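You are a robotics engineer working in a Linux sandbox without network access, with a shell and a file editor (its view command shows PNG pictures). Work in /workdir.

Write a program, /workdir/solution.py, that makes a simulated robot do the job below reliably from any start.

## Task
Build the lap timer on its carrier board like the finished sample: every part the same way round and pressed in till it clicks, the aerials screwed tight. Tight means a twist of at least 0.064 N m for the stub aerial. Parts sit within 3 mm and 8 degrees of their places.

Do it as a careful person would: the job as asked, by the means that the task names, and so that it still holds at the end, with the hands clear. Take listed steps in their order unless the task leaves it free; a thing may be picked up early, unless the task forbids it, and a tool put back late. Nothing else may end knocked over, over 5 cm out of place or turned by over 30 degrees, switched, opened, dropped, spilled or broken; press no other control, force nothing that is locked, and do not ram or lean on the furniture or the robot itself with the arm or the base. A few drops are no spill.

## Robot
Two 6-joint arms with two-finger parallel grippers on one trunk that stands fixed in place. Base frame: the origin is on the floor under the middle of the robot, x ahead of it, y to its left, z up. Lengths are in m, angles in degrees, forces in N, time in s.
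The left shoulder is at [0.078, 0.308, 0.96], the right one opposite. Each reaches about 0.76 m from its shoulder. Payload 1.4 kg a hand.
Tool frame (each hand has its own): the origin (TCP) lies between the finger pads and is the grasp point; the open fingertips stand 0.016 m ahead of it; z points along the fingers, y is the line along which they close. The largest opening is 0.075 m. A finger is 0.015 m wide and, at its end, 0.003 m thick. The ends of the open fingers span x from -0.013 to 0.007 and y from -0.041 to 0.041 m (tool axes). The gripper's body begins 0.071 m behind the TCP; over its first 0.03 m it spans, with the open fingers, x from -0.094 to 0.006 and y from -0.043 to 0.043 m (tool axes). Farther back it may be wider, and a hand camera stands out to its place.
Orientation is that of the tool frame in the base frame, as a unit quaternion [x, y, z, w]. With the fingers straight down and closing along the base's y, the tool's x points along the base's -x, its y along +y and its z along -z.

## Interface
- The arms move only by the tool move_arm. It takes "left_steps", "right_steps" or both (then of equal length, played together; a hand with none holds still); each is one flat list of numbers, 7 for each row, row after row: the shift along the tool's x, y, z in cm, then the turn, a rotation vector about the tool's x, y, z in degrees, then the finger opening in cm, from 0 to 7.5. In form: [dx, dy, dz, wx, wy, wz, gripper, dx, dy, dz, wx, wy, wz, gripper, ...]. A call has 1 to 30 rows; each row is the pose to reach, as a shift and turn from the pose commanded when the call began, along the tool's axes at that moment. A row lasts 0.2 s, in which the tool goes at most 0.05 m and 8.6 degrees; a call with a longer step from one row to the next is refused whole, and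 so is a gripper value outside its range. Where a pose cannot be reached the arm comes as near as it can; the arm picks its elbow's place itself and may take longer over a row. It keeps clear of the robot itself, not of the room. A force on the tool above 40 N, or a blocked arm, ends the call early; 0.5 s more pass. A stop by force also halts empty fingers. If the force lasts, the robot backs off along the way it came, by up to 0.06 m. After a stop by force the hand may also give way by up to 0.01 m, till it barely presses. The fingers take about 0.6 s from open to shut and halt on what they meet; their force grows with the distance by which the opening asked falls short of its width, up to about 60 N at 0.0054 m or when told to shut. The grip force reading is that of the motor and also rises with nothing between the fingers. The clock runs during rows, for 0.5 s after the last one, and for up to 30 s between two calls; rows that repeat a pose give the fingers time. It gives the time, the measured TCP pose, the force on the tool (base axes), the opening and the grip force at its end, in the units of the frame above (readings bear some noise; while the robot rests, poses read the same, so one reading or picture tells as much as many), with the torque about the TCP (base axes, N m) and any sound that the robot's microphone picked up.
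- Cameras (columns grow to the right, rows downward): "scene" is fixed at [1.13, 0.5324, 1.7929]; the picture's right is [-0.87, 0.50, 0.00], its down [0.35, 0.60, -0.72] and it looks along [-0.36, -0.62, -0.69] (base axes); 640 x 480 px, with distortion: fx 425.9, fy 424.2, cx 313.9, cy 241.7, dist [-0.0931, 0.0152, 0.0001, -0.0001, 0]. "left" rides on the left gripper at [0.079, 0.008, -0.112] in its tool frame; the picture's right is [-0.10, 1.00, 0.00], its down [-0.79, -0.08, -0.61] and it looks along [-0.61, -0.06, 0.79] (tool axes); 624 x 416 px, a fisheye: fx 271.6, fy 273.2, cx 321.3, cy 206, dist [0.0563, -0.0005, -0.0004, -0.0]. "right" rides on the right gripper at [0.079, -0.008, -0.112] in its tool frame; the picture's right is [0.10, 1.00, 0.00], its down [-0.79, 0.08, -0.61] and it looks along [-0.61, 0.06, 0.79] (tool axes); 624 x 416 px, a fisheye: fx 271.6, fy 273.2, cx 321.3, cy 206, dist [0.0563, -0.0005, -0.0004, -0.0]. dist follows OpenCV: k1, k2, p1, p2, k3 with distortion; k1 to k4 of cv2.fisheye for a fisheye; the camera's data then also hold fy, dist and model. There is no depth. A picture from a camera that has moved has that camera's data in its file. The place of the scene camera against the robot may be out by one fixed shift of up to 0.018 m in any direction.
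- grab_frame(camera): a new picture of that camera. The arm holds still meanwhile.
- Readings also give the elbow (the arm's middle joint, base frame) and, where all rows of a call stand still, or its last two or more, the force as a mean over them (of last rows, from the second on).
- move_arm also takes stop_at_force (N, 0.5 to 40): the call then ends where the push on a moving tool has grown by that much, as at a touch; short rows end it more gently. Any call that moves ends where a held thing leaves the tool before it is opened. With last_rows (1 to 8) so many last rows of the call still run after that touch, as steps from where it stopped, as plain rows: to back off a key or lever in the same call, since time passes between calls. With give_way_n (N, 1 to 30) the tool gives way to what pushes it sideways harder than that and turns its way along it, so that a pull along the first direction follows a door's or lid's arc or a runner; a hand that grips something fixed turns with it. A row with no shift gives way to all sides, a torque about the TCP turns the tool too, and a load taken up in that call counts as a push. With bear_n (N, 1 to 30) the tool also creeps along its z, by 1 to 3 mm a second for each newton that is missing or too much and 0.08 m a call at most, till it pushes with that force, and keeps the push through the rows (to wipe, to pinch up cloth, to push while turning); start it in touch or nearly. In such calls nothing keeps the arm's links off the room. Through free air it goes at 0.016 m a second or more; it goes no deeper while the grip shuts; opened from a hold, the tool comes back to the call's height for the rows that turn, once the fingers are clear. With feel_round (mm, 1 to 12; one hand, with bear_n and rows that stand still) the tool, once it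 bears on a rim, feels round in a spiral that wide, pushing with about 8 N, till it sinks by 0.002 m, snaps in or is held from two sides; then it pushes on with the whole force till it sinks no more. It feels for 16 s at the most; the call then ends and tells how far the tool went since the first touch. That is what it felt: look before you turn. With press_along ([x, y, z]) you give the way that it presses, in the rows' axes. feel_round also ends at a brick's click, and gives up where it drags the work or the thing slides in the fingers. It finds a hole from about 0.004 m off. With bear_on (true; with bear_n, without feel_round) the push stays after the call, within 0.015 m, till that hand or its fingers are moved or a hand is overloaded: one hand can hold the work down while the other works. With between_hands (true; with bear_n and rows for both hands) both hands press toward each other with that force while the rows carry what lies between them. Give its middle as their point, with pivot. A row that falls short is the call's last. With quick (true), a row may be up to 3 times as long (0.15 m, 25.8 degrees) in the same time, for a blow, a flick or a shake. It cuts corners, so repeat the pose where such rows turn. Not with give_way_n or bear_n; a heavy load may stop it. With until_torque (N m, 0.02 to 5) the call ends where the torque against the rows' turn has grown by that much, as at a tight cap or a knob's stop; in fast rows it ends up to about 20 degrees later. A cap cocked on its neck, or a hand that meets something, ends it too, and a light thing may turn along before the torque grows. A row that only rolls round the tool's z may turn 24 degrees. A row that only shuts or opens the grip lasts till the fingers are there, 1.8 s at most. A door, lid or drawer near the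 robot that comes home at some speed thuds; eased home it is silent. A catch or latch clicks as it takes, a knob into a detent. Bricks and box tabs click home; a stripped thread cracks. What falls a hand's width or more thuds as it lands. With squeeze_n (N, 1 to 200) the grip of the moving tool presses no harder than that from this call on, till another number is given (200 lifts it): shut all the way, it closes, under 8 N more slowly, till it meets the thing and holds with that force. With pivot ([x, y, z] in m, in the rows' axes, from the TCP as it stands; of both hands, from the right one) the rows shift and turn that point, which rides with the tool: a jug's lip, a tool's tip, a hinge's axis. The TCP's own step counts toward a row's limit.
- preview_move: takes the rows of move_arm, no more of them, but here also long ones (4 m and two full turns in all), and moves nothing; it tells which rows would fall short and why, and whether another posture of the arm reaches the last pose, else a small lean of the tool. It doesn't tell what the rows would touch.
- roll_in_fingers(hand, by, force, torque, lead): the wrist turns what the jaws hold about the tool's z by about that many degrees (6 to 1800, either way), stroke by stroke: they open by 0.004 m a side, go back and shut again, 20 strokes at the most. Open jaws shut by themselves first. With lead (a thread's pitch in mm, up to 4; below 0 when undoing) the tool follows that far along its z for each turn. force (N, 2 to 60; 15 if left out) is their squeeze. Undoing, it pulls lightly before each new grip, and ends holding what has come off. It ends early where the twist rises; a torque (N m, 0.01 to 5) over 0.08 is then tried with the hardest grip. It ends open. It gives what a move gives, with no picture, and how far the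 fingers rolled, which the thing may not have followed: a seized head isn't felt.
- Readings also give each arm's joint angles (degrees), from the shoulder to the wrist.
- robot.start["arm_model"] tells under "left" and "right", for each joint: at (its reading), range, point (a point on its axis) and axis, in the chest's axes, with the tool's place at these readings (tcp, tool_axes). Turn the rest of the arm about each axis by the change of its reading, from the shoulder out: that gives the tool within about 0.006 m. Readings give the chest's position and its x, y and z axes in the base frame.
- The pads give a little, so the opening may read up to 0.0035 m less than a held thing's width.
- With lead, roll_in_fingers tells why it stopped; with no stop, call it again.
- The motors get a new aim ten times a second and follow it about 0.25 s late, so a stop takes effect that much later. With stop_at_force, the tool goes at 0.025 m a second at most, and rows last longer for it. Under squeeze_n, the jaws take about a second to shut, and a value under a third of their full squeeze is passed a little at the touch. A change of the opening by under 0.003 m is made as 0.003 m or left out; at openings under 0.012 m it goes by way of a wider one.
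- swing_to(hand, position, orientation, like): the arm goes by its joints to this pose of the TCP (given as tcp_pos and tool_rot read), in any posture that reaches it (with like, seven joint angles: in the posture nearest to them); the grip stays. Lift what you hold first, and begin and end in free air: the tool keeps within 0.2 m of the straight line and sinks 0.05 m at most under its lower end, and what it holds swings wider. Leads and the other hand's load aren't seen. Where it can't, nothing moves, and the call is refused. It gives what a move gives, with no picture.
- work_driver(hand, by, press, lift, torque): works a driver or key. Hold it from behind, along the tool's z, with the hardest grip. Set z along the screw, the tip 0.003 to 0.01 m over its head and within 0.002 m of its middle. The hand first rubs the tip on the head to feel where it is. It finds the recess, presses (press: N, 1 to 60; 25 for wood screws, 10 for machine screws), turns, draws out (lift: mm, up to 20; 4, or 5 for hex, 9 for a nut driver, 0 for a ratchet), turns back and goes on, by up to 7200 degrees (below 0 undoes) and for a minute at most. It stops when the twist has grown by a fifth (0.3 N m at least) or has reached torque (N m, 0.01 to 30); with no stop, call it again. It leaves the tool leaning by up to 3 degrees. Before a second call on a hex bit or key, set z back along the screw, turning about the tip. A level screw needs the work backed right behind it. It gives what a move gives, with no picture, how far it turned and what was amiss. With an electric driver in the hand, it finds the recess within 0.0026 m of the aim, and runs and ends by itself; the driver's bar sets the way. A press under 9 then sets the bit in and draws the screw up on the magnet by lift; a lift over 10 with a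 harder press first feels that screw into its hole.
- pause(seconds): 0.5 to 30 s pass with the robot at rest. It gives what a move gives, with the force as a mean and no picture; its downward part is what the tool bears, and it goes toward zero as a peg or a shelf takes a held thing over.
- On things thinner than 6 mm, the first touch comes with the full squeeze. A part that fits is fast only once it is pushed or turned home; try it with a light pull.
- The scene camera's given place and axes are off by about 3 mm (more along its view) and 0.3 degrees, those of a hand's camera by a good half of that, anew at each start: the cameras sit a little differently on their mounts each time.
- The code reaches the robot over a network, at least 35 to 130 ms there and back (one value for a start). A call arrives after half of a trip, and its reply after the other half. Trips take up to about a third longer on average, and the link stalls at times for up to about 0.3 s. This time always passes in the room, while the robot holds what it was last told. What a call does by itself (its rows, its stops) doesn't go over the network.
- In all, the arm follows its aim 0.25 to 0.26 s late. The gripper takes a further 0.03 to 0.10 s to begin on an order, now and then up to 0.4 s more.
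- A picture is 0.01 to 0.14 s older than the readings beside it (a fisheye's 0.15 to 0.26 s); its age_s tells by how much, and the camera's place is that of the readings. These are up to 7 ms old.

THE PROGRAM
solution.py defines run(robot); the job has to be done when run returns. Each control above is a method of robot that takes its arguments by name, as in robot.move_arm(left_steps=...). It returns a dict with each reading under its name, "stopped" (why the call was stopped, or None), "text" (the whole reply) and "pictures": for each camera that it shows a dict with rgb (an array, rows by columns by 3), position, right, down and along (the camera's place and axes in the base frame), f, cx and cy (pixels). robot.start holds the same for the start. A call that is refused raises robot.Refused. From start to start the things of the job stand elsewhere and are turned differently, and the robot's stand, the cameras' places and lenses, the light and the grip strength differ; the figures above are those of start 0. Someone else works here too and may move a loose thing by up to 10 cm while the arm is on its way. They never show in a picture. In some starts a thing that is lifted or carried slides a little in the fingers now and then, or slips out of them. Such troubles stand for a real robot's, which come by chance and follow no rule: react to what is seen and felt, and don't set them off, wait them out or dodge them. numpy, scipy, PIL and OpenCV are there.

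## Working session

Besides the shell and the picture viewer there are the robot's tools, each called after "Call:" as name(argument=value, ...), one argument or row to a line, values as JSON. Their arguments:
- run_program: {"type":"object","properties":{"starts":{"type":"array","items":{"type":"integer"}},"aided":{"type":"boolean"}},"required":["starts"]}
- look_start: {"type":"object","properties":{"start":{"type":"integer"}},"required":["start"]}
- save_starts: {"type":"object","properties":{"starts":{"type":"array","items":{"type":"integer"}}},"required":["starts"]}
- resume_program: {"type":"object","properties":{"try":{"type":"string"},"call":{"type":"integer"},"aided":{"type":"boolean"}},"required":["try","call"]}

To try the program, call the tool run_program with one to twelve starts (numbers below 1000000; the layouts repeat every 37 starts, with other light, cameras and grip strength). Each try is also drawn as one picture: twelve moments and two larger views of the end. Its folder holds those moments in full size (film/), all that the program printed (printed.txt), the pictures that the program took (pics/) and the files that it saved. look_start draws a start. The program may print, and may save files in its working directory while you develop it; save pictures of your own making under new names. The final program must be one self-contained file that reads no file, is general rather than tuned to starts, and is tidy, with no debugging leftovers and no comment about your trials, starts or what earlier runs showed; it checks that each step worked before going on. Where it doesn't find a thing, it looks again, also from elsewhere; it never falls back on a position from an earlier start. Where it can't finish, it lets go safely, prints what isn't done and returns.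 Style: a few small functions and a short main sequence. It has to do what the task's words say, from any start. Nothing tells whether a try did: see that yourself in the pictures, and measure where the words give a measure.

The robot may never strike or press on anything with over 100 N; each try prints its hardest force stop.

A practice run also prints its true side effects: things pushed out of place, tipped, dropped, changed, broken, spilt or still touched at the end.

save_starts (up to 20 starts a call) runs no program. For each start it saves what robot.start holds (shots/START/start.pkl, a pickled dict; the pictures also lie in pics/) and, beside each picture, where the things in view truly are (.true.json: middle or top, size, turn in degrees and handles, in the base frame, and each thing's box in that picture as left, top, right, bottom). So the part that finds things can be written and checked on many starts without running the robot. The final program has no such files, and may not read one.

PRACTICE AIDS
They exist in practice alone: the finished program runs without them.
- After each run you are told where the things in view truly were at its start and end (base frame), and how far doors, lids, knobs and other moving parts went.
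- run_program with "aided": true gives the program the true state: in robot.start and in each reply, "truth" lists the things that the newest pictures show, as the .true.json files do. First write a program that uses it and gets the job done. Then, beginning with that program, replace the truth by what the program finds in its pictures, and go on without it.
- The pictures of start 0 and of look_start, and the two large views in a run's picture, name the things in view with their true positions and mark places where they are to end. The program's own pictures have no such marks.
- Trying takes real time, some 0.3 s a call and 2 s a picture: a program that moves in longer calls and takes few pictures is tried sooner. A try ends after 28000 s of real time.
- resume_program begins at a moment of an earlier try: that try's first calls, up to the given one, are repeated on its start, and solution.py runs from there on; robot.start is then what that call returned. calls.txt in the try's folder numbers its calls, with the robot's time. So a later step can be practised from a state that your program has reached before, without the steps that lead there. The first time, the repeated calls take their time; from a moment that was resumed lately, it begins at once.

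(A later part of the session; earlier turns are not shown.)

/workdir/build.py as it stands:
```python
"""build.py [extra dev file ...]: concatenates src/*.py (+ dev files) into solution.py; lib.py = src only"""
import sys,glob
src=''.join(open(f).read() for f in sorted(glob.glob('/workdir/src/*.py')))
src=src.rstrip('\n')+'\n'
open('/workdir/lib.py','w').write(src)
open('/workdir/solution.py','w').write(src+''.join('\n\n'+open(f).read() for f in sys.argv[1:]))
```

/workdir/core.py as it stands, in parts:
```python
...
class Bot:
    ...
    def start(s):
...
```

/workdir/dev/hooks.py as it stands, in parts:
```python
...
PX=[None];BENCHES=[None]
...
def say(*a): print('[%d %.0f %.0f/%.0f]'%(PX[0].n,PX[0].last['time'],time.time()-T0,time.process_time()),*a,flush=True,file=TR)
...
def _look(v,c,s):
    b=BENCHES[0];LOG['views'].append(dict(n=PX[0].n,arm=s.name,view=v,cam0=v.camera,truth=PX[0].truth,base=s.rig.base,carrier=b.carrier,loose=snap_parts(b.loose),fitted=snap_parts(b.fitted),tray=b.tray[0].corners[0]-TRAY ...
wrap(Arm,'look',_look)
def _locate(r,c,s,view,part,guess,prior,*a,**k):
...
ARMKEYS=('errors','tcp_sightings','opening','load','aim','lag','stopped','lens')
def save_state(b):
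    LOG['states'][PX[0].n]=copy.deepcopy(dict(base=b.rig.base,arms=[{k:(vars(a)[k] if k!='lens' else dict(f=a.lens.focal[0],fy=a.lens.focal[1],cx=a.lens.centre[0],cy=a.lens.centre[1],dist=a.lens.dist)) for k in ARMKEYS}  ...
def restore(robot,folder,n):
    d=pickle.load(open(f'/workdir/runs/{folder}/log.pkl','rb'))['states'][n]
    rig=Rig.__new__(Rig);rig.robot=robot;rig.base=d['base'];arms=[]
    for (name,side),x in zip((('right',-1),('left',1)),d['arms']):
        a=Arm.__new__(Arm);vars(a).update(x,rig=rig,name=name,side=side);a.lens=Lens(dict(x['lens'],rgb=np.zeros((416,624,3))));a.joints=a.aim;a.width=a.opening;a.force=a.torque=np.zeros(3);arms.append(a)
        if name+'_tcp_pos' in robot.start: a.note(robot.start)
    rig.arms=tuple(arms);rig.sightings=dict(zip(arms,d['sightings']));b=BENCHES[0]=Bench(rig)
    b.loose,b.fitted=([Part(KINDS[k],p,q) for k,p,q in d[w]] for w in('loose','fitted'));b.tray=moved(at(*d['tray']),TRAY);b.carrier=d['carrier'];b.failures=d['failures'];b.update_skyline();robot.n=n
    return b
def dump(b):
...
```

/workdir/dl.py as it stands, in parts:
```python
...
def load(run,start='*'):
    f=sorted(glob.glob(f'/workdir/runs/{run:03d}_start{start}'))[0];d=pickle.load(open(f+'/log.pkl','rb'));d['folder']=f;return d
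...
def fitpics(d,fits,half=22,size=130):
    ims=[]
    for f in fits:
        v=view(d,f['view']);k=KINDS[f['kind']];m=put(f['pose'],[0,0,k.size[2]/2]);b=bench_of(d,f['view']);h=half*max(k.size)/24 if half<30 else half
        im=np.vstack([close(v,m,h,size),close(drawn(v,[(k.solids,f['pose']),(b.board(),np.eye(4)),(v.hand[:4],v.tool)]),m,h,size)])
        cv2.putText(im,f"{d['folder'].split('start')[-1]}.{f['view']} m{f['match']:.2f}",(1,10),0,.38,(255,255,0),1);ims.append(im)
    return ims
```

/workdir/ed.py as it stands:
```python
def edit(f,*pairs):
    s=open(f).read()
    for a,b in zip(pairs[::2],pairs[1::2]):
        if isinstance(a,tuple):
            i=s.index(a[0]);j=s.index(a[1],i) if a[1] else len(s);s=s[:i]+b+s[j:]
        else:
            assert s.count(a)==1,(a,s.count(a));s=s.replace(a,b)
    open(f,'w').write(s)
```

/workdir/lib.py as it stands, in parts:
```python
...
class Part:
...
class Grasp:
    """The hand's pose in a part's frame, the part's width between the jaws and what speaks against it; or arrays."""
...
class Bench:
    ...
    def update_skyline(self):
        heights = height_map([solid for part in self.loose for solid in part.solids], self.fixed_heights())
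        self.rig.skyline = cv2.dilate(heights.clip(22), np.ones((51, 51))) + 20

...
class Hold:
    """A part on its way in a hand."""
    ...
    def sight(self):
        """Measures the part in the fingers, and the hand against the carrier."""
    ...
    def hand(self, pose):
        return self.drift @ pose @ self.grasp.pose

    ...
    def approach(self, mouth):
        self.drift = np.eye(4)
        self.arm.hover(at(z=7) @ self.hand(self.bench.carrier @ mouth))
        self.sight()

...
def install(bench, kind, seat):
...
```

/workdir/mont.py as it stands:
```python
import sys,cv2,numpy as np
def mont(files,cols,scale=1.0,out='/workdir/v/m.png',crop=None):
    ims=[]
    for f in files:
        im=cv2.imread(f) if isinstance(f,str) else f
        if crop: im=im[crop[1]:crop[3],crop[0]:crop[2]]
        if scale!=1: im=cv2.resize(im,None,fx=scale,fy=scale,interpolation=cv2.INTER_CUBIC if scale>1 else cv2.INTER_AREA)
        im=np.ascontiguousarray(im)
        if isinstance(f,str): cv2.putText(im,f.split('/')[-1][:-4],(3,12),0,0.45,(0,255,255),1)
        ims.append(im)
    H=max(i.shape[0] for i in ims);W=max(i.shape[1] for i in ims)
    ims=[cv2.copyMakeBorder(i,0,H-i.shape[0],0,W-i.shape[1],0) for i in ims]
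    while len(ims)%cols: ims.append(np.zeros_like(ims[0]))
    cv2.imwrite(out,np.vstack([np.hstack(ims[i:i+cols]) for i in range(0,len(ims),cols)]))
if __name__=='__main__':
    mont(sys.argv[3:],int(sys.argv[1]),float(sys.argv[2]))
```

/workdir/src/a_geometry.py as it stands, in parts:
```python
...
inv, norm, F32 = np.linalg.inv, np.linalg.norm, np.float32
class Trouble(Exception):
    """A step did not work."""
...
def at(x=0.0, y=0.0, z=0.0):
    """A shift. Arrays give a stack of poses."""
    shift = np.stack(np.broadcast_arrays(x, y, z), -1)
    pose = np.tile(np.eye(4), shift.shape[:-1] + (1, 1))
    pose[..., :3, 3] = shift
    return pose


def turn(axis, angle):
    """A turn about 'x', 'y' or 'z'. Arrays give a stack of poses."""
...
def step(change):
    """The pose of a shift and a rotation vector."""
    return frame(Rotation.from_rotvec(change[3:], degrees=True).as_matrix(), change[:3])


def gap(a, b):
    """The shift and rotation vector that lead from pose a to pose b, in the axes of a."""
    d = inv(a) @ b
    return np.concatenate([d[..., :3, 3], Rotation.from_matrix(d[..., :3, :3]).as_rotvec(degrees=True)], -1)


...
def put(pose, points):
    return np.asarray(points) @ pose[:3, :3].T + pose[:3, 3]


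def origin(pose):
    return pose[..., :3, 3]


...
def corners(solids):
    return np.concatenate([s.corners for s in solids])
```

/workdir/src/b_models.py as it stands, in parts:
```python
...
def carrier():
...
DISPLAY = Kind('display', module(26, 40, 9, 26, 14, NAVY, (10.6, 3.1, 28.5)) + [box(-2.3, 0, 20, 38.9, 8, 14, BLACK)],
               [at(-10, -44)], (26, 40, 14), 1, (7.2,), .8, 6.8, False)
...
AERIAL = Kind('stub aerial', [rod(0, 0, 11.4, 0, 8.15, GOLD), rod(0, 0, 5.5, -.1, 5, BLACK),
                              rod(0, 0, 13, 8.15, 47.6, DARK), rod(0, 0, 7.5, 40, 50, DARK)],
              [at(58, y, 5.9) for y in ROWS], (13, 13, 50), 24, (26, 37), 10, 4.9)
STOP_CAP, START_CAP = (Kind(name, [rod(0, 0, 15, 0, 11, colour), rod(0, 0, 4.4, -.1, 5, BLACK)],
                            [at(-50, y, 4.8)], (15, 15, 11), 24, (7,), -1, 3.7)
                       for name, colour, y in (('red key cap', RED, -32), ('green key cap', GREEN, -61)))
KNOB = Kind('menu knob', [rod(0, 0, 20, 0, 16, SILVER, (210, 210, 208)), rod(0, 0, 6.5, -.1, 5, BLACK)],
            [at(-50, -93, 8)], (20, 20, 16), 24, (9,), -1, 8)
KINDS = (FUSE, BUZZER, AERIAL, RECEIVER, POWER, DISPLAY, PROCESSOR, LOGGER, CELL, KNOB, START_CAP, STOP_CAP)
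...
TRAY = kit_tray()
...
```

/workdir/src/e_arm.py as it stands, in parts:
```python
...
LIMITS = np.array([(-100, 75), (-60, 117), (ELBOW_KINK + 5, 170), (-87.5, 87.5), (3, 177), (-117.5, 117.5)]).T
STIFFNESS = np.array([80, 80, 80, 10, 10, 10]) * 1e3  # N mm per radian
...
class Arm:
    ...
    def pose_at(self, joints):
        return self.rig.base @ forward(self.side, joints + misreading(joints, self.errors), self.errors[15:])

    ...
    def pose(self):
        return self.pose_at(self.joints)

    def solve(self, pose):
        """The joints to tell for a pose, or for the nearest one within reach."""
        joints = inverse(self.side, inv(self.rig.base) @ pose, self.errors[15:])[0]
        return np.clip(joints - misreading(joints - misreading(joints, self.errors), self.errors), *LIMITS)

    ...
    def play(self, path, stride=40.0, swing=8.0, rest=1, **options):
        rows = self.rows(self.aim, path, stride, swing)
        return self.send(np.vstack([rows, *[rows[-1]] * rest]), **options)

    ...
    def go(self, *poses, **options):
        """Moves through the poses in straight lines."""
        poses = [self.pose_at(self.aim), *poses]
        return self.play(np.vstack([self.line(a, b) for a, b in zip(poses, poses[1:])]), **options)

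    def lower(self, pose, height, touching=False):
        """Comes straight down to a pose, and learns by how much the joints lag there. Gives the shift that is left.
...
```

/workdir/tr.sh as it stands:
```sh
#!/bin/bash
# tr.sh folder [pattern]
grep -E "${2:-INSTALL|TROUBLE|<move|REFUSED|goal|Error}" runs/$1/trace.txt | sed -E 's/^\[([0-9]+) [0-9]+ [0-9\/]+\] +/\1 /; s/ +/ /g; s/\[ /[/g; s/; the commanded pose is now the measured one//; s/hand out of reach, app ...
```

View /workdir/v/m.png

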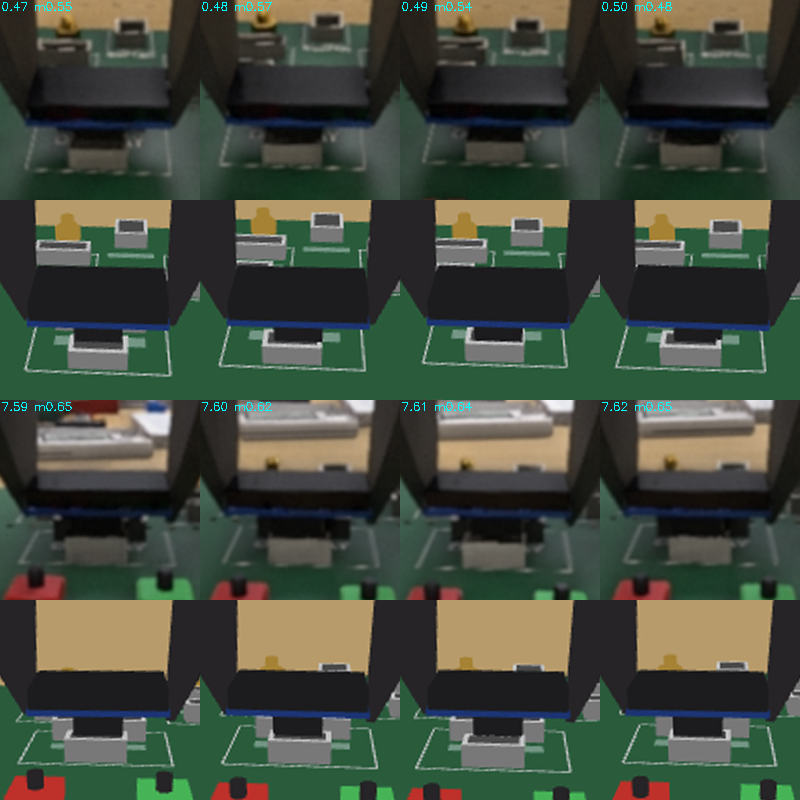

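```bash
cd /workdir && sed -n '74,80p' runs/023_start0/calls.txt | cut -c1-200; ls runs/023_start0; grep -n "INSTALL" runs/023_start*/trace.txt | cut -c1-110; cat fake.py | head -70; ./tr.sh 023_start3 "take |scan v1[0-9] \[" 200 | head -8; ./tr.sh 023_start10 "scan|q0" 200 | head -40
```

```text
74 126.5 s grab_frame
75 128.6 s move_arm
76 130.0 s move_arm
77 132.0 s move_arm
78 132.1 s grab_frame
79 135.2 s move_arm
80 137.2 s move_arm
calls.txt
film
film.png
log.pkl
pics
printed.txt
solution.py
trace.txt
runs/023_start0/trace.txt:31:[40 58 165/27] INSTALL power module [-10. -93.   0.]
runs/023_start0/trace.txt:64:[76 130 280/37] INSTALL display [-10. -44.   0.]
runs/023_start0/trace.txt:159:[152 264 668/66] INSTALL processor [-32.   4.   0.]
runs/023_start0/trace.txt:179:[181 314 748/73] INSTALL logger [-32.    4.    8.1]
runs/023_start1/trace.txt:29:[40 62 168/29] INSTALL stub aerial [58.  27.   5.9]
runs/023_start10/trace.txt:28:[40 60 157/26] INSTALL menu knob [-50. -93.   8.]
runs/023_start10/trace.txt:40:[43 76 180/27] INSTALL green key cap [-50.  -61.    4.8]
runs/023_start10/trace.txt:52:[43 76 180/27] INSTALL red key cap [-50.  -32.    4.8]
runs/023_start10/trace.txt:64:[46 85 197/30] INSTALL buzzer [ 58. -54.   0.]
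runs/023_start2/trace.txt:30:[40 59 160/31] INSTALL stub aerial [58.  27.   5.9]
runs/023_start21/trace.txt:29:[40 60 167/34] INSTALL stub aerial [58.  27.   5.9]
runs/023_start3/trace.txt:31:[40 61 153/28] INSTALL menu knob [-50. -93.   8.]
runs/023_start3/trace.txt:140:[129 219 461/45] INSTALL green key cap [-50.  -61.    4.8]
runs/023_start3/trace.txt:176:[161 272 586/53] INSTALL red key cap [-50.  -32.    4.8]
runs/023_start3/trace.txt:239:[212 360 800/73] INSTALL buzzer [ 58. -54.   0.]
runs/023_start34/trace.txt:32:[40 69 186/47] INSTALL stub aerial [58.  27.   5.9]
runs/023_start4/trace.txt:30:[40 79 195/49] INSTALL menu knob [-50. -93.   8.]
runs/023_start4/trace.txt:154:[138 236 533/66] INSTALL green key cap [-50.  -61.    4.8]
runs/023_start4/trace.txt:237:[206 345 799/83] INSTALL red key cap [-50.  -32.    4.8]
runs/023_start4/trace.txt:266:[231 389 891/90] INSTALL buzzer [ 58. -54.   0.]
runs/023_start7/trace.txt:29:[40 61 157/27] INSTALL power module [-10. -93.   0.]
runs/023_start7/trace.txt:78:[95 169 349/40] INSTALL display [-10. -44.   0.]
runs/023_start7/trace.txt:204:[202 360 819/71] INSTALL processor [-32.   4.   0.]
runs/023_start7/trace.txt:245:[237 413 929/77] INSTALL logger [-32.    4.    8.1]
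"""fake.py START [slip] : runs solution.py on a crude kinematic stand-in, to catch logic errors"""
import sys,os,importlib.util,time
import pl
from dl import *
class Fake:
    class Refused(Exception): pass
    def __init__(s,st,trouble=0):
        s.start=common_dev.start(st);c=-origin(locate_carrier(s.start['pictures']['scene']))[:2];c=np.round(c/50)*50
        s.base=at(*-c,-CARRIER_HEIGHT);s.parts=pl.parts(st,c);s.rng=np.random.default_rng(st);s.t=0;s.trouble=trouble;s.A={};s.seated=set()
        for n,side in(('left',1),('right',-1)):
            p=frame(Rotation.from_quat(s.start[n+'_tool_rot']).as_matrix(),np.multiply(s.start[n+'_tcp_pos'],1e3))
            s.A[n]=dict(side=side,cmd=p,pose=p,w=75,held=None,lens=Lens(s.start['pictures'][n]))
        s.G=height_map([TABLE,MAT,TRAY[0]]);s.H=height_map(CARRIER,s.G)
    def true(s,a,pose=None):
        q=inverse(a['side'],a['pose'] if pose is None else pose)[0];return s.base@forward(a['side'],q+misreading(q,np.zeros(17)))
    def reply(s,**k):
        r=dict(time=s.t,stopped=None,text='');r.update(k)
        for n,a in s.A.items():
            r.update({n+'_tcp_pos':(origin(a['pose'])/1e3).round(4).tolist(),n+'_tool_rot':Rotation.from_matrix(a['pose'][:3,:3]).as_quat().round(3).tolist(),n+'_grip_width':a['w']/1e3,n+'_contact_force':[0,0,0],n+'_ft_torque':[0,0,0]})
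        return r
    def drop(s,p):
        m=p.middle+np.r_[s.rng.normal(0,6,2),0];R=rests(p.kind);R=R[0] if s.rng.random()<.6 else R[s.rng.integers(len(R))]
        p.pose=at(m[0],m[1],max(BENCH,height_at(s.H,m)))@turn('z',s.rng.uniform(0,360))@R;print('FAKE dropped',p.kind.name,p.middle)
    def move_arm(s,**k):
        n='left' if 'left_steps' in k else 'right';a=s.A[n];rows=np.reshape(k[n+'_steps'],(-1,7));c0=a['cmd'];heard=''
        assert len(rows)<=30
        for r in rows:
            c=c0@step(np.r_[r[:3]*10,r[3:6]]);g=gap(a['cmd'],c)
            if norm(g[:3])>50 or norm(g[3:])>8.6: raise s.Refused('step %s'%g)
            a['cmd']=c;p=a['held'];s.t+=.2
            if p is None: a['pose']=c;continue
            new=s.true(a,c)@a['rel'];seat=min(p.kind.seats,key=lambda t:norm(origin(t)-origin(p.pose)));near=norm((origin(seat)-origin(p.pose))[:2])<8
            if p in s.seated:
                if p.kind is AERIAL and norm(origin(new)-origin(seat))<5: a['pose']=c;p.pose=new
                continue
            depth=origin(seat)[2]+p.kind.rim-origin(new)[2] if near else height_at(s.G,p.middle)-put(new,corners(p.kind.solids))[:,2].min()
            if depth<=0: a['pose']=c;p.pose=new;a['touch']=False
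            elif not a.get('touch'): a['pose']=at(z=depth)@c if depth<8 else a['pose'];p.pose=s.true(a)@a['rel'];a['touch']=True
            if near and depth>(15 if p.kind is AERIAL else 50) and norm((origin(seat)-origin(p.pose))[:2])<1.3:
                tw=min((seat@turn('z',i*360/p.kind.symmetry) for i in range(p.kind.symmetry)),key=lambda t:norm(gap(t,p.pose)[3:]))
                if norm(gap(tw,p.pose)[3:])<9: a['pose']=at(z=-p.kind.rim)@a['pose'];p.pose=tw;a['rel']=inv(s.true(a))@tw;s.seated.add(p);heard='snap'
            if s.trouble and depth<-15 and s.rng.random()<s.trouble: s.drop(p);a['held']=None;a['w']=0;return s.reply(stopped='the thing left the hand')
        o=rows[-1,6]*10;s.t+=.5
        if o>0:
            a['w']=o
            if a['held'] and a['held'] not in s.seated:
                p=a['held'];h=corners(p.solids)[:,2].min()-height_at(s.G,p.middle)
                if h>3: s.drop(p)
            a['held']=None
        elif a['w']>0 and a['held'] is None:
            T=s.true(a);a['w']=0
            for p in s.parts:
                line=put(T,[(x,y,z) for y in np.arange(-38,38,.25) for x,z in((0,14),(0,8),(-4,14),(4,14))]);inside=np.any([(line@x.normals.T<=x.offsets).all(1) for x in p.solids],0)
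                if inside.any():
                    ys=np.repeat(np.arange(-38,38,.25),4)[inside]
                    if abs(ys.mean())<9:
                        if p not in s.seated: p.pose=T@at(y=-(ys.max()+ys.min())/2)@inv(T)@p.pose
                        a.update(w=np.ptp(ys)-1.2,held=p,rel=inv(T)@p.pose,touch=True);break
        if s.trouble and s.rng.random()<s.trouble and len(rows)>8:
            P=[p for p in s.parts if p not in s.seated and all(x['held'] is not p for x in s.A.values())]
            if P:
                p=P[s.rng.integers(len(P))];m=p.middle+np.r_[s.rng.uniform(-70,70,2),0]
                if abs(height_at(grow(s.H,25),m)-height_at(s.G,p.middle))<.1 and m[0]>-165 and m[0]<0 and min(norm(q.middle-m) for q in s.parts)>40: p.pose=at(*m-p.middle)@p.pose;print('FAKE moved',p.kind.name)
        return s.reply(heard=heard)
    def swing_to(s,hand,position,orientation,like):
        a=s.A[hand];a['cmd']=a['pose']=frame(Rotation.from_quat(orientation).as_matrix(),np.multiply(position,1e3));return s.reply()
    def grab_frame(s,camera):
        a=s.A[camera];m=at(78.9,7.7*a['side'],-112.3)@turn('z',90+5.6*a['side'])@turn('x',-37.75);T=s.true(a);eye=inv(T@m)
        D=Drawing(a['lens'],[([TABLE,MAT,*TRAY,*CARRIER,*FIXTURES],eye),(hand_solids(a['w']+1.2*(a['held'] is not None)),inv(m))]+[(p.solids,eye) for p in s.parts],np.s_[0:416,0:624])
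        up=D.normals[:,2:].clip(0,1);C=D.colours*(SIDE_LIGHT+up*np.subtract(1,SIDE_LIGHT));C[0]=90
40 scan v18 [-110. 30. 0.] ['video rec', 'menu knob', 'red key c', 'stub aeri']
40 scan v18 [-90. 160. 0.] ['cell', 'video rec', 'stub aeri', 'stub aeri', 'red key c']
40 scan v18 [-80. 280. 0.] ['cell', 'stub aeri', 'green key', 'stub aeri', 'stub aeri']
40 scan v18 [10. 230. 0.] ['cell', 'cell', 'stub aeri', 'menu knob']
42 scan v19 [-132.7 -62.8 -1.8] ['menu knob [-132.9 -61.9 -1.8] yaw -36 tilt 90 q0.75', 'stub aerial [-123.9 -0.5 -2.4] yaw 159 tilt 82 q0.83']
42 take menu knob [-132.9 -61.9 -1.8] yaw -36 tilt 90 q0.75 right p-25 y-36 l0 cost 4.8
132 take green key cap [-143.2 312.9 -5.4] yaw 3 tilt 6 q0.85 left p10 y3 l6 cost 3.6
163 take red key cap [-121.3 46.5 -6. ] yaw 3 tilt 0 q0.87 left p0 y3 l0 cost 0.8
21 scan v9 [-10. -170. 0.] ['processor', 'video rec']
21 scan v9 [-90. -90. 0.] ['video rec', 'video rec', 'processor', 'logger']
21 scan v9 [-90. -230. 0.] ['video rec', 'video rec', 'display', 'processor', 'fuse']
21 scan v9 [-90. -370. 0.] ['display', 'power mod', 'fuse', 'buzzer']
21 scan v9 [-70. -510. 0.] ['power mod']
40 scan v18 [-110. 30. 0.] ['logger', 'menu knob', 'stub aeri', 'stub aeri', 'video rec']
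40 scan v18 [-90. 160. 0.] ['menu knob', 'stub aeri', 'stub aeri', 'red key c']
40 scan v18 [-80. 280. 0.] ['cell', 'cell', 'stub aeri']
40 scan v18 [10. 230. 0.] ['cell', 'cell', 'stub aeri', 'red key c']
40 cell [-59.5 317.6 -2.7] yaw 40 tilt 90 q0.78
40 cell [29.4 308.2 -2.7] yaw 97 tilt 90 q0.90
40 stub aerial [29.2 209. 4.8] yaw 57 tilt 90 q0.72
40 red key cap [-28.6 134.5 -6. ] yaw -13 tilt 0 q0.68
40 stub aerial [-155.5 299.9 -5.2] yaw -90 tilt 90 q0.77
40 stub aerial [-131.6 59.2 -5.2] yaw -100 tilt 90 q0.70
40 stub aerial [-97.4 75.3 -5.2] yaw -57 tilt 90 q0.64
40 logger [-104.9 -28.6 -5.1] yaw -14 tilt 0 q0.63
40 menu knob [-163.9 30.7 -1.8] yaw -158 tilt 90 q0.68
40 video receiver [-136.5 -94.2 -3.7] yaw -10 tilt 3 q0.45
40 power module [-84.6 -487.9 -1.4] yaw 19 tilt 16 q0.71
40 display [-35.7 -344. 1.4] yaw -3 tilt 0 q0.64
40 fuse [-109.2 -295.4 0.4] yaw -170 tilt 90 q0.55
40 buzzer [-168.1 -320.3 -2.4] yaw 53 tilt 6 q0.77
40 video receiver [-165.3 -240.1 -4.1] yaw 13 tilt 0 q0.73
40 video receiver [-112.9 -183.3 1.9] yaw -4 tilt 0 q0.70
40 processor [-30.9 -196.9 1.9] yaw 80 tilt 0 q0.55
40 video receiver [58.3 -145.3 -4.1] yaw 40 tilt 0 q0.48
43 scan v19 [-163.9 30.7 -1.8] ['stub aerial [-130.9 58.8 -5.2] yaw -103 tilt 90 q0.77']
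46 scan v20 [-28.6 134.5 -6. ] ['menu knob [-21.6 130.8 -3.5] yaw 0 tilt 0 q0.43']
49 scan v21 [-168.1 -320.3 -2.4] ['fuse [-112.4 -297.2 0.4] yaw -170 tilt 90 q0.53', 'buzzer [-169.7 -321.8 -2.3] yaw 16 tilt 7 q0.77']
49 take buzzer [-169.7 -321.8 -2.3] yaw 16 tilt 7 q0.77 right p44 y-29 l7 cost 5.2
63 scan v24 [-106. -395. 2.9] ['buzzer [-102.7 -397.1 3.8] yaw 96 tilt 10 q0.74']
63 take buzzer [-102.7 -397.1 3.8] yaw 96 tilt 10 q0.74 right p50 y-39 l8 cost 5.5
77 scan v27 [-106. -395. 2.9] ['buzzer [-105.6 -396.5 3.2] yaw 60 tilt 3 q0.69']
77 take buzzer [-105.6 -396.5 3.2] yaw 60 tilt 3 q0.69 right p42 y-75 l1 cost 4.9
91 scan v30 [-106. -395. 2.9] ['buzzer [-106.1 -396.1 2.9] yaw 26 tilt 0 q0.69']
91 take buzzer [-106.1 -396.1 2.9] yaw 26 tilt 0 q0.69 right p45 y71 l0 cost 5.0
```

```bash
cd /workdir && export OMP_NUM_THREADS=1 OPENBLAS_NUM_THREADS=1 && python - <<'E'
from ed import edit
edit('dev/hooks.py',
"tray=b.tray[0].corners[0]-TRAY[0].corners[0]))\ndef restore",
"tray=b.tray[0].corners[0]-TRAY[0].corners[0],extra=extra,time=PX[0].last['time']))\ndef restore",
"def save_state(b):","def save_state(b,**extra):",
"b.update_skyline();robot.n=n\n    return b",
"""b.update_skyline();robot.n=n;b.extra=d.get('extra',{})
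    return b
def find_state(robot):
    import glob
    for f in sorted(glob.glob('/workdir/runs/0[2-9]*/calls.txt'))[::-1]:
        for l in open(f):
            w=l.split()
            if len(w)>2 and w[0].isdigit() and abs(float(w[1])-robot.start['time'])<.06:
                try:
                    b=restore(robot,f.split('/')[-2],int(w[0]))
                    if max(np.abs(a.aim-a.joints).max() for a in b.rig.arms)<4: say('RESUMED',f,w[0]);return b,f.split('/')[-2],int(w[0])
                except (KeyError,FileNotFoundError): pass""")
E
cat > dev/x2.py <<'E'
def pressing(arm,joints,point,force):
    changes=arm.pose_at(joints+np.eye(6)*1e-3)@inv(arm.pose_at(joints))
    levers=(changes[:,:3]@np.r_[point,1]-point)/np.radians(1e-3)
    return np.clip(joints+np.degrees(levers@force/STIFFNESS),*LIMITS)
UP=np.array([0,0,1.])
def felt(h,seat):
    p=inv(h.drift)@h.arm.pose@inv(h.grasp.pose)
    return gap(h.bench.carrier@at(*origin(seat)),p@inv(seat)@at(*origin(seat)))
def look_keep(h):
    g=h.grasp.pose;h.sight();h.n=getattr(h,'n',1)+1
    h.grasp.pose=g@step(gap(g,h.grasp.pose)/min(h.n,6))
def trial(h,seat,way,cross,back,side,Fz,Fl,a,b):
    arm,k=h.arm,h.kind;mouth=at(z=k.rim)@seat;female=k in(KNOB,STOP_CAP,START_CAP,AERIAL)
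    tilt=(np.cross(UP,way)*a+np.cross(UP,cross)*b)*(-1 if female else 1)
    pts=corners(k.solids);pts=pts[pts[:,2]<.1]*(.25 if female else 1)
    def P(shift,share,yaw=0):
        R=step(np.r_[0,0,0,tilt*share])@turn('z',yaw)@at(*-origin(mouth))@mouth
        return h.bench.carrier@at(*origin(mouth)+shift-UP*put(R,pts)[:,2].min()*share)@R
    def cmd(p,F): return pressing(arm,arm.solve(h.hand(p)),origin(h.drift@p),F)
    def log(n): say('    %-7s'%n,felt(h,seat),'F',arm.force)
    s0=-way*back-cross*side
    say('TRIAL way',way,'cross',cross,'back',back,'side',side,'Fz',Fz,'Fl',Fl,'tilt',a,b)
    arm.lower(h.hand(P(s0,1)),9,True);log('land')
    arm.play(cmd(P(s0,1),-Fz*UP),3);log('press');look_keep(h)
    for i in(1,2,3): arm.play(cmd(P(s0*(1-i/3)+-cross*side*i/3,1),way*Fl*i/3-Fz*UP),3,rest=0);log('drag%d'%i)
    if b:
        for i in(1,2): arm.play(cmd(P(-cross*side*(1-i/2),1),way*Fl*.4+cross*Fl*i/2-Fz*UP),3,rest=0);log('cross%d'%i)
    arm.play(np.array([cmd(P(0*s0,s),(way+cross*(b>0))*Fl*.4*s-Fz*UP) for s in(.75,.5,.25,0)]),4,2,rest=0);log('upright')
    arm.play(np.array([cmd(P(0*s0,0,y),-(Fz+1.5)*UP) for y in(0,2,-2,1,0)]),4,2,rest=0);log('wiggle')
    look_keep(h)
    arm.play(arm.solve(arm.pose),8,rest=0)
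    arm.go(at(z=12)@arm.pose,stride=5,rest=0);log('lifted')
def plug(h,seat):
    h.approach(at(z=h.kind.rim)@seat)
    save_state(h.bench,arm=h.arm.name,kind=KINDS.index(h.kind),grasp=h.grasp.pose,width=h.grasp.width,intended=h.intended,drift=h.drift,seat=seat,pose=h.part.pose)
    trials(h,seat)
def trials(h,seat):
    if h.kind.round:
        s=origin(seat)-origin(seat@h.grasp.pose@at(79,0,-112));X=s*[1,1,0]/norm(s[:2]);Y=np.cross(UP,X)
        for sx,back,side,Fz,Fl,a in((1,3,0,2.5,2.5,10),(-1,3,0,2.5,2.5,10),(1,3,0,5,4,10),(-1,3,0,5,4,10),(1,2,1,2.5,2.5,15),(-1,2,-1,2.5,2.5,15)):
            trial(h,seat,X*sx,Y,back,side,Fz,Fl,a,0)
    else:
        X,Y=np.eye(3)[:2]
        for sx,sy,back,side,Fz,Fl,a,b in((1,1,2.5,2,2.5,2.5,8,4),(-1,-1,2.5,2,2.5,2.5,8,4),(1,-1,2.5,2,5,4,8,4),(-1,1,2.5,2,5,4,8,4),(1,1,2,1.5,2.5,2.5,12,5),(-1,-1,2,1.5,2.5,2.5,12,5)):
            trial(h,seat,X*sx,Y*sy,back,side,Fz,Fl,a,b)
    raise Trouble('done')
Hold.plug=plug
def main(robot):
    b,folder,n=find_state(robot)
    if b.extra:
        e=b.extra;h=Hold(b,[a for a in b.rig.arms if a.name==e['arm']][0],Part(KINDS[e['kind']],e['pose']),Grasp(e['grasp'],e['width'],0));h.intended,h.drift=e['intended'],e['drift']
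        return trials(h,e['seat'])
    kind={76:DISPLAY,129:START_CAP,138:START_CAP,95:DISPLAY,40:KNOB}[n]
    install(b,kind,kind.seats[0])
E
python build.py dev/hooks.py dev/x2.py
```

```text
(no output)
```

Call:
resume_program(
  try="023_start0",
  call=76,
)

```text
start 0: the program ran to its end; ended at 291 s after 104 calls; force stops 0; side effects: lt display is still touched; picture: runs/024_start0/film.png
truly, at the start (base frame, m): video receiver module middle [0.507, -0.145, 0.771], turned 28.0 degrees; video receiver module middle [0.426, 0.006, 0.768], turned -177.0 degrees; video receiver module middle [0.583, -0.153, 0.768], turned 126.0 degrees; video receiver module middle [0.465, -0.397, 0.774], turned 52.0 degrees; green processor module middle [0.55, -0.213, 0.768], turned -11.0 degrees; purple logger module middle [0.461, -0.184, 0.773], turned -2.0 degrees; blue display module middle [0.434, -0.229, 0.773], turned -92.0 degrees; red power module middle [0.416, -0.044, 0.768], turned -1.0 degrees; round buzzer middle [0.464, -0.509, 0.769], turned 47.0 degrees; yellow fuse middle [0.45, -0.455, 0.766], turned 82.0 degrees; round cell middle [0.521, 0.313, 0.779], turned 47.0 degrees; round cell middle [0.46, 0.175, 0.779], turned -179.0 degrees; stub aerial middle [0.588, 0.158, 0.776], turned 50.0 degrees; stub aerial middle [0.381, 0.19, 0.766], turned -131.0 degrees; stub aerial middle [0.521, 0.12, 0.766], turned -91.0 degrees; stub aerial middle [0.438, 0.123, 0.766], turned -144.0 degrees
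truly, at the end (base frame, m): video receiver module middle [0.507, -0.145, 0.771], turned 28.0 degrees; video receiver module middle [0.426, 0.006, 0.768], turned -177.0 degrees; video receiver module middle [0.583, -0.153, 0.768], turned 126.0 degrees; video receiver module middle [0.465, -0.397, 0.774], turned 52.0 degrees; green processor module middle [0.55, -0.213, 0.768], turned -11.0 degrees; purple logger module middle [0.461, -0.184, 0.773], turned -2.0 degrees; blue display module middle [0.545, -0.038, 0.792], turned -92.0 degrees; red power module middle [0.541, -0.093, 0.779], turned -91.0 degrees; round buzzer middle [0.464, -0.509, 0.769], turned 47.0 degrees; yellow fuse middle [0.45, -0.455, 0.766], turned 82.0 degrees; round cell middle [0.521, 0.313, 0.779], turned 47.0 degrees; round cell middle [0.46, 0.175, 0.779], turned -179.0 degrees; stub aerial middle [0.588, 0.158, 0.776], turned 50.0 degrees; stub aerial middle [0.381, 0.19, 0.766], turned -131.0 degrees; stub aerial middle [0.521, 0.12, 0.766], turned -91.0 degrees; stub aerial middle [0.438, 0.123, 0.766], turned -144.0 degrees
e 1512, in g
    r=f(*a,**k)
  File "solution.py", line 1466, in install
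    hold.screw(goal, planner.at_seat) if kind is AERIAL else hold.plug(goal)
                                                             ~~~~~~~~~^^^^^^
  File "solution.py", line 1614, in plug
    trials(h,seat)
    ~~~~~~^^^^^^^^
  File "solution.py", line 1624, in trials
    raise Trouble('done')
<run_path>.Trouble: done
```

```bash
cd /workdir; ./tr.sh 024_start0 "RESUMED|TRIAL|  land|  press |drag|cross|upright|wiggle|lifted| AT|<move|END" 120; tail -1 runs/024_start0/trace.txt | cut -c1-80; head -3 runs/024_start0/calls.txt
```

```text
76 RESUMED /workdir/runs/023_start0/calls.txt 76
102 AT [-2. -1. 13.8 0.4 2.4 -0.2] F [-0.3 -1. 0.9] slip [1.2 -0.4 0.7 -0.6 -4. 0.6] m0.24
102 TRIAL way [1. 0. 0.] cross [0. 1. 0.] back 2.5 side 2 Fz 2.5 Fl 2.5 tilt 8 4
103 land [-2.8 -1.1 9.3 -3.8 8. 0.1] F [-0.1 -0.2 -0.3]
104 press [-3.5 -2.5 5.9 -4. 8.3 0.1] F [5.1 3.5 3.2]
105 AT [-1.8 -1.7 5.1 -3.4 4. 0.1] F [5.1 3.5 3.2] slip [1.7 -0.2 -0.4 -0.1 0.3 0.4] m0.64
106 drag1 [-1.8 -2. 5.1 -4. 7. -0.2] F [-4.7 -2.6 2.5]
107 drag2 [-0.8 -2.9 5.8 -3.7 7. -0.1] F [-0.1 0.3 1.1]
108 drag3 [7.9 -4.3 5.5 -3.6 5.4 -0.7] F [-0.1 -0.1 0.9]
109 cross1 [1.3 0.8 4.3 -2.9 6.6 -0.2] F [-4.2 -2.2 0.7]
110 cross2 [-0.6 9.7 5.6 -2. 6.4 0.3] F [2.5 0. -1.5]
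111 upright [-0.1 5.5 4.7 0.9 0.4 0. ] F [6. 3.8 1.8]
112 wiggle [-1.6 3.9 3.4 0.7 0.4 0.2] F [-9.7 -4.7 2.9]
113 AT [-2.5 5.5 4.7 0.8 0.6 0.2] F [-9.7 -4.7 2.9] slip [1.2 -0.4 0.5 -0.5 -2.3 0.6] m0.28
115 lifted [-2.8 5.7 13.2 0.7 0.9 0.3] F [0.5 0.4 -0.8]
115 TRIAL way [-1. -0. -0.] cross [-0. -1. -0.] back 2.5 side 2 Fz 2.5 Fl 2.5 tilt 8 4
116 land [3.5 2.8 8.6 3.8 -7.9 0.2] F [-1.8 -0.3 1.2]
117 press [2.6 3.2 6.3 4. -7.7 0.1] F [-5.9 -4.8 2.6]
118 AT [2.5 -0.7 7. 3.5 -8.8 -0.1] F [-5.9 -4.8 2.6] slip [1. -0.4 1.3 -0.5 -0.7 0.8] m0.26
119 drag1 [2.5 0.7 6.2 3.8 -7.9 -0.2] F [0.9 -0.4 0.7]
120 drag2 [2.1 1.2 5.8 3.9 -8. -0.1] F [1.6 -0.4 0.4]
121 drag3 [1.7 1.7 5.6 4. -8.1 -0.2] F [7.4 1.8 1.7]
122 cross1 [3.6 -2.5 6.3 3.7 -8.4 -0.5] F [-0.2 0. -0.1]
123 cross2 [3.8 -4. 6.6 3.3 -8.6 -0.6] F [0. 0.4 0.8]
124 upright [-6.9 -6.3 -1.4 -1. 1.5 -0. ] F [-11.7 -6.9 1.5]
125 wiggle [-7.6 -5.2 -1.4 -1.1 1.9 -0. ] F [1.7 1.7 2.8]
126 AT [-7.5 -5. -1.9 -1.4 1.6 -0.2] F [1.7 1.7 2.8] slip [1.4 -0.2 0.1 -0.7 -1.2 0.5] m0.38
128 lifted [-9.1 -6.4 5. -1.5 2.3 -0.1] F [-3.8 -2.5 -2.6]
128 TRIAL way [1. 0. 0.] cross [-0. -1. -0.] back 2.5 side 2 Fz 5 Fl 4 tilt 8 4
129 land [-0.9 2.5 10. 4.1 7.7 0. ] F [0.8 -0.4 0.4]
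130 press [-3. 1.6 4.3 3.7 8. -0.1] F [-8.9 -4.4 4. ]
131 AT [-1.3 0.8 6.4 4.2 3. -0.5] F [-8.9 -4.4 4. ] slip [0.6 -0.4 1.5 -0.2 3.4 0.5] m0.61
132 drag1 [-0.6 -0.3 6.1 3.3 8. -0.4] F [9.5 5.1 4.1]
133 drag2 [2.9 -1.4 5.9 3.4 7.3 -0.5] F [2.2 2.6 4.3]
134 drag3 [5.2 -1.6 3.8 3.3 7.4 -0.4] F [-14.4 -5.7 3.5]
135 cross1 [4.7 -2.8 3.4 3.3 7.5 -0.4] F [-11.8 -3.3 3.5]
136 cross2 [4.7 -3.8 3.4 3.3 7.2 -0.3] F [-5.5 1.3 3. ]
137 upright [3.1 1.1 4.1 0.5 0.2 -0.3] F [10.4 5.1 3.8]
138 wiggle [3.1 0.5 3.1 0.4 -0.3 -0.1] F [3. 1. 5.]
139 AT [3.2 0.4 2.6 0.2 0. -0.1] F [3. 1. 5.] slip [1.5 -0.4 -0. -0.6 -1.1 0.8] m0.33
141 lifted [3.3 -0.4 13.7 -0.1 0. -0.5] F [-0.6 -0.2 -0.8]
141 TRIAL way [-1. -0. -0.] cross [0. 1. 0.] back 2.5 side 2 Fz 5 Fl 4 tilt 8 4
142 land [3.5 -1.2 8.5 -3.9 -7.8 0.2] F [-0.2 -1.7 2.8]
143 press [4.6 -2.4 5.3 -3.8 -8.1 -0.2] F [-5.3 -3.4 2.8]
144 AT [3.7 -1. 5.5 -4.3 -9.5 0.3] F [-5.3 -3.4 2.8] slip [1.4 -0.4 0.3 -0.8 0.6 1. ] m0.20
145 drag1 [2. 1.2 4.9 -3.7 -7.9 0.3] F [-5. -3.8 3. ]
146 drag2 [0.6 1.4 4.7 -3.5 -7.6 0.2] F [1. -0.9 2.5]
147 drag3 [-0.1 1.4 4.9 -3.3 -7.7 0.1] F [7.7 3. 5. ]
148 cross1 [1.8 3.2 5. -3.1 -8.2 0.2] F [-2.3 -4.3 2.9]
149 cross2 [1.4 5.5 5.2 -2.9 -8.2 0.4] F [3.2 -4.3 3.4]
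150 upright [3.1 1. 3.6 -0.4 -0.6 -0.2] F [-3.5 -2.6 4. ]
151 wiggle [2.8 0.6 3.1 -0.1 -0.4 -0.4] F [-2.6 -2.4 3.8]
152 AT [3.3 0.3 3. -0.2 -0.8 -0.4] F [-2.6 -2.4 3.8] slip [1.3 -0.4 0.3 -0.7 -0. 0.9] m0.37
154 lifted [2.4 -1.1 11.9 -0.3 0.1 -0.5] F [-3.8 -2.2 -0.2]
154 TRIAL way [1. 0. 0.] cross [0. 1. 0.] back 2 side 1.5 Fz 2.5 Fl 2.5 tilt 12 5
155 land [-26.5 -15.3 5.3 -5.1 12.2 0. ] F [1.8 0.5 1.4]
156 press [-26. -16.2 5. -5.3 12.1 -0.1] F [0. 0.4 2.9]
157 AT [-27.6 -17.9 4.9 -5.5 12.1 -0.2] F [0. 0.4 2.9] slip [1.2 -0.4 0.7 -0.7 -0.3 0.8] m0.74
158 drag1 [-26.8 -18.3 4.6 -5.5 12.1 -0.2] F [-0.9 0. -0.8]
159 drag2 [-21.7 -16.3 2.2 -5. 11.1 -0.3] F [-0.6 0. -0.6]
160 drag3 [-21.1 -17.1 1.8 -5. 11.1 -0.6] F [-1.6 0.2 1. ]
161 cross1 [-23.1 -13.7 2.5 -4.6 11.3 -0.1] F [-2.6 -2.4 -0.9]
162 cross2 [-23.8 -9.6 1.8 -3.9 11.4 0.4] F [2.1 0.3 2.6]
163 upright [-22.7 -10.3 1.6 -4.6 10.3 0.4] F [3.9 1. 4.3]
164 wiggle [-22.7 -10.3 1.6 -4.6 10.3 0.4] F [2.3 1.1 3.6]
165 AT [-22.7 -11.1 2. -4.5 10.6 0.3] F [2.3 1.1 3.6] slip [1. -0.3 0.9 -0.6 -0.3 0.6] m0.65
167 lifted [-23.4 -12.6 9.7 -4.7 11.3 0.4] F [-0.7 -0.1 -1.9]
167 TRIAL way [-1. -0. -0.] cross [-0. -1. -0.] back 2 side 1.5 Fz 2.5 Fl 2.5 tilt 12 5
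168 land [7.6 4.4 14.2 -1.5 3.5 -0.2] F [4.2 1.5 0.5]
169 press [10.2 7.3 3.9 -3.1 1.9 -1.2] F [3. 2.5 0.2]
170 AT [10.8 7.9 4. -2.7 1.4 -1.3] F [3. 2.5 0.2] slip [1.1 -0.1 0.6 -0.3 -0.1 0.7] m0.53
171 drag1 [11. 8.2 4.1 -3. 1.6 -1.2] F [3.2 1.2 1.5]
172 drag2 [11. 8.2 4.1 -3. 1.6 -1.2] F [2.3 1.7 0.8]
173 drag3 [11. 8.2 4.1 -3. 1.6 -1.2] F [2.2 1.8 -0.2]
174 cross1 [11. 8.2 4. -3. 1.6 -1.2] F [3.7 1.8 0.7]
175 cross2 [11. 8.2 4. -3. 1.6 -1.2] F [1.6 1.6 0.8]
176 upright [9.6 6.4 3.1 -2.7 2.3 -1.1] F [2.4 2.2 2.2]
177 wiggle [9.5 6.4 3.2 -2.4 2.6 -1. ] F [2.6 2.8 1.4]
178 AT [9.4 7.6 3.8 -2. 0.6 -1. ] F [2.6 2.8 1.4] slip [1. -0.1 0.8 -0.3 1.5 0.5] m0.59
180 lifted [7.6 7.3 11.8 -2.5 2.7 -0.9] F [4.6 4.4 2.6]
180 END
[180 291 536/15] END
1 2.5 s move_arm
2 4.7 s move_arm
3 4.8 s grab_frame
```

```bash
cd /workdir && export OMP_NUM_THREADS=1 OPENBLAS_NUM_THREADS=1 && python - <<'E'
from dl import *
d=load(24)
F=[f for f in d['fits'] if d['views'][f['view']]['n'] in (102,113,139,152)]
ims=fitpics(d,F,34,300)
mont(ims,4)
print([ (f['view'],d['views'][f['view']]['n']) for f in d['fits']])
E
ls runs/024_start0/pics | head -50 | tr '\n' ' '
```

```text
097_right.json 097_right.png 100_right.json 100_right.png 105_right.json 105_right.png 113_right.json 113_right.png 117_right.json 117_right.png 121_right.json 121_right.png 125_right.json 125_right.png 128_right.json 128_right.png 138_right.json 138_right.png 143_right.json 143_right.png 152_right.json 152_right.png 158_right.json 158_right.png 167_right.json 167_right.png 173_right.json 173_right.png 182_right.json 182_right.png 187_right.json 187_right.png 196_right.json 196_right.png 202_right.json 202_right.png 210_right.json 210_right.png Traceback (most recent call last):
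  File "<stdin>", line 4, in <module>
  File "/workdir/dl.py", line 46, in fitpics
    v=view(d,f['view']);k=KINDS[f['kind']];m=put(f['pose'],[0,0,k.size[2]/2]);b=bench_of(d,f['view']);h=half*max(k.size)/24 if half<30 else half
  File "/workdir/dl.py", line 15, in view
    return View(cv2.imread(fs[i-len(d['views'])] if i>=0 else fs[i])[:,:,::-1].copy(),lens_of(f,v['arm']),v['camera'],v['mount'],v['opening'],v['joints'])
                                                                                      ~~~~~~~^^^^^^^^^^^^
  File "/workdir/dl.py", line 8, in lens_of
    j=json.load(open(f'{folder}/pics/000_{arm}.json'));j['rgb']=np.zeros((416,624,3));_L[folder,arm]=Lens(j)
                ~~~~^^^^^^^^^^^^^^^^^^^^^^^^^^^^^^^^^
FileNotFoundError: [Errno 2] No such file or directory: '/workdir/runs/024_start0/pics/000_right.json'
```

View /workdir/v/m.png

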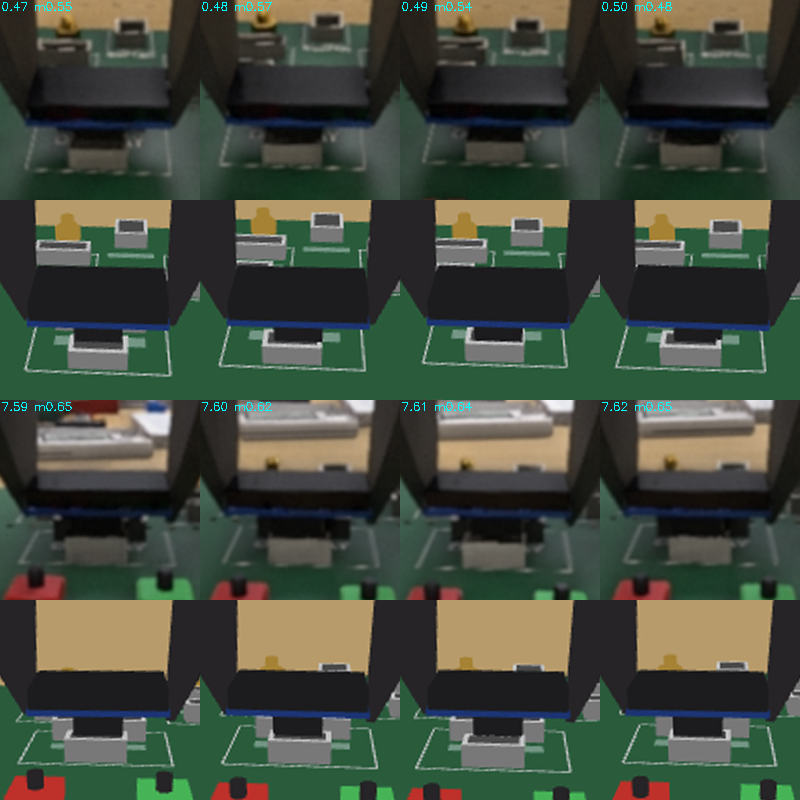

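```bash
cd /workdir && export OMP_NUM_THREADS=1 OPENBLAS_NUM_THREADS=1 && python - <<'E'
from ed import edit
edit('dl.py',"j=json.load(open(f'{folder}/pics/000_{arm}.json'))","j=json.load(open(sorted(glob.glob(f'{folder}/pics/*_{arm}.json'))[0]))")
E
python - <<'E'
from dl import *
d=load(24)
F=[f for f in d['fits'] if d['views'][f['view']]['n'] in (102,113,139,152)]
ims=fitpics(d,F,34,300)
mont(ims,4)
E
```

```text
(no output)
```

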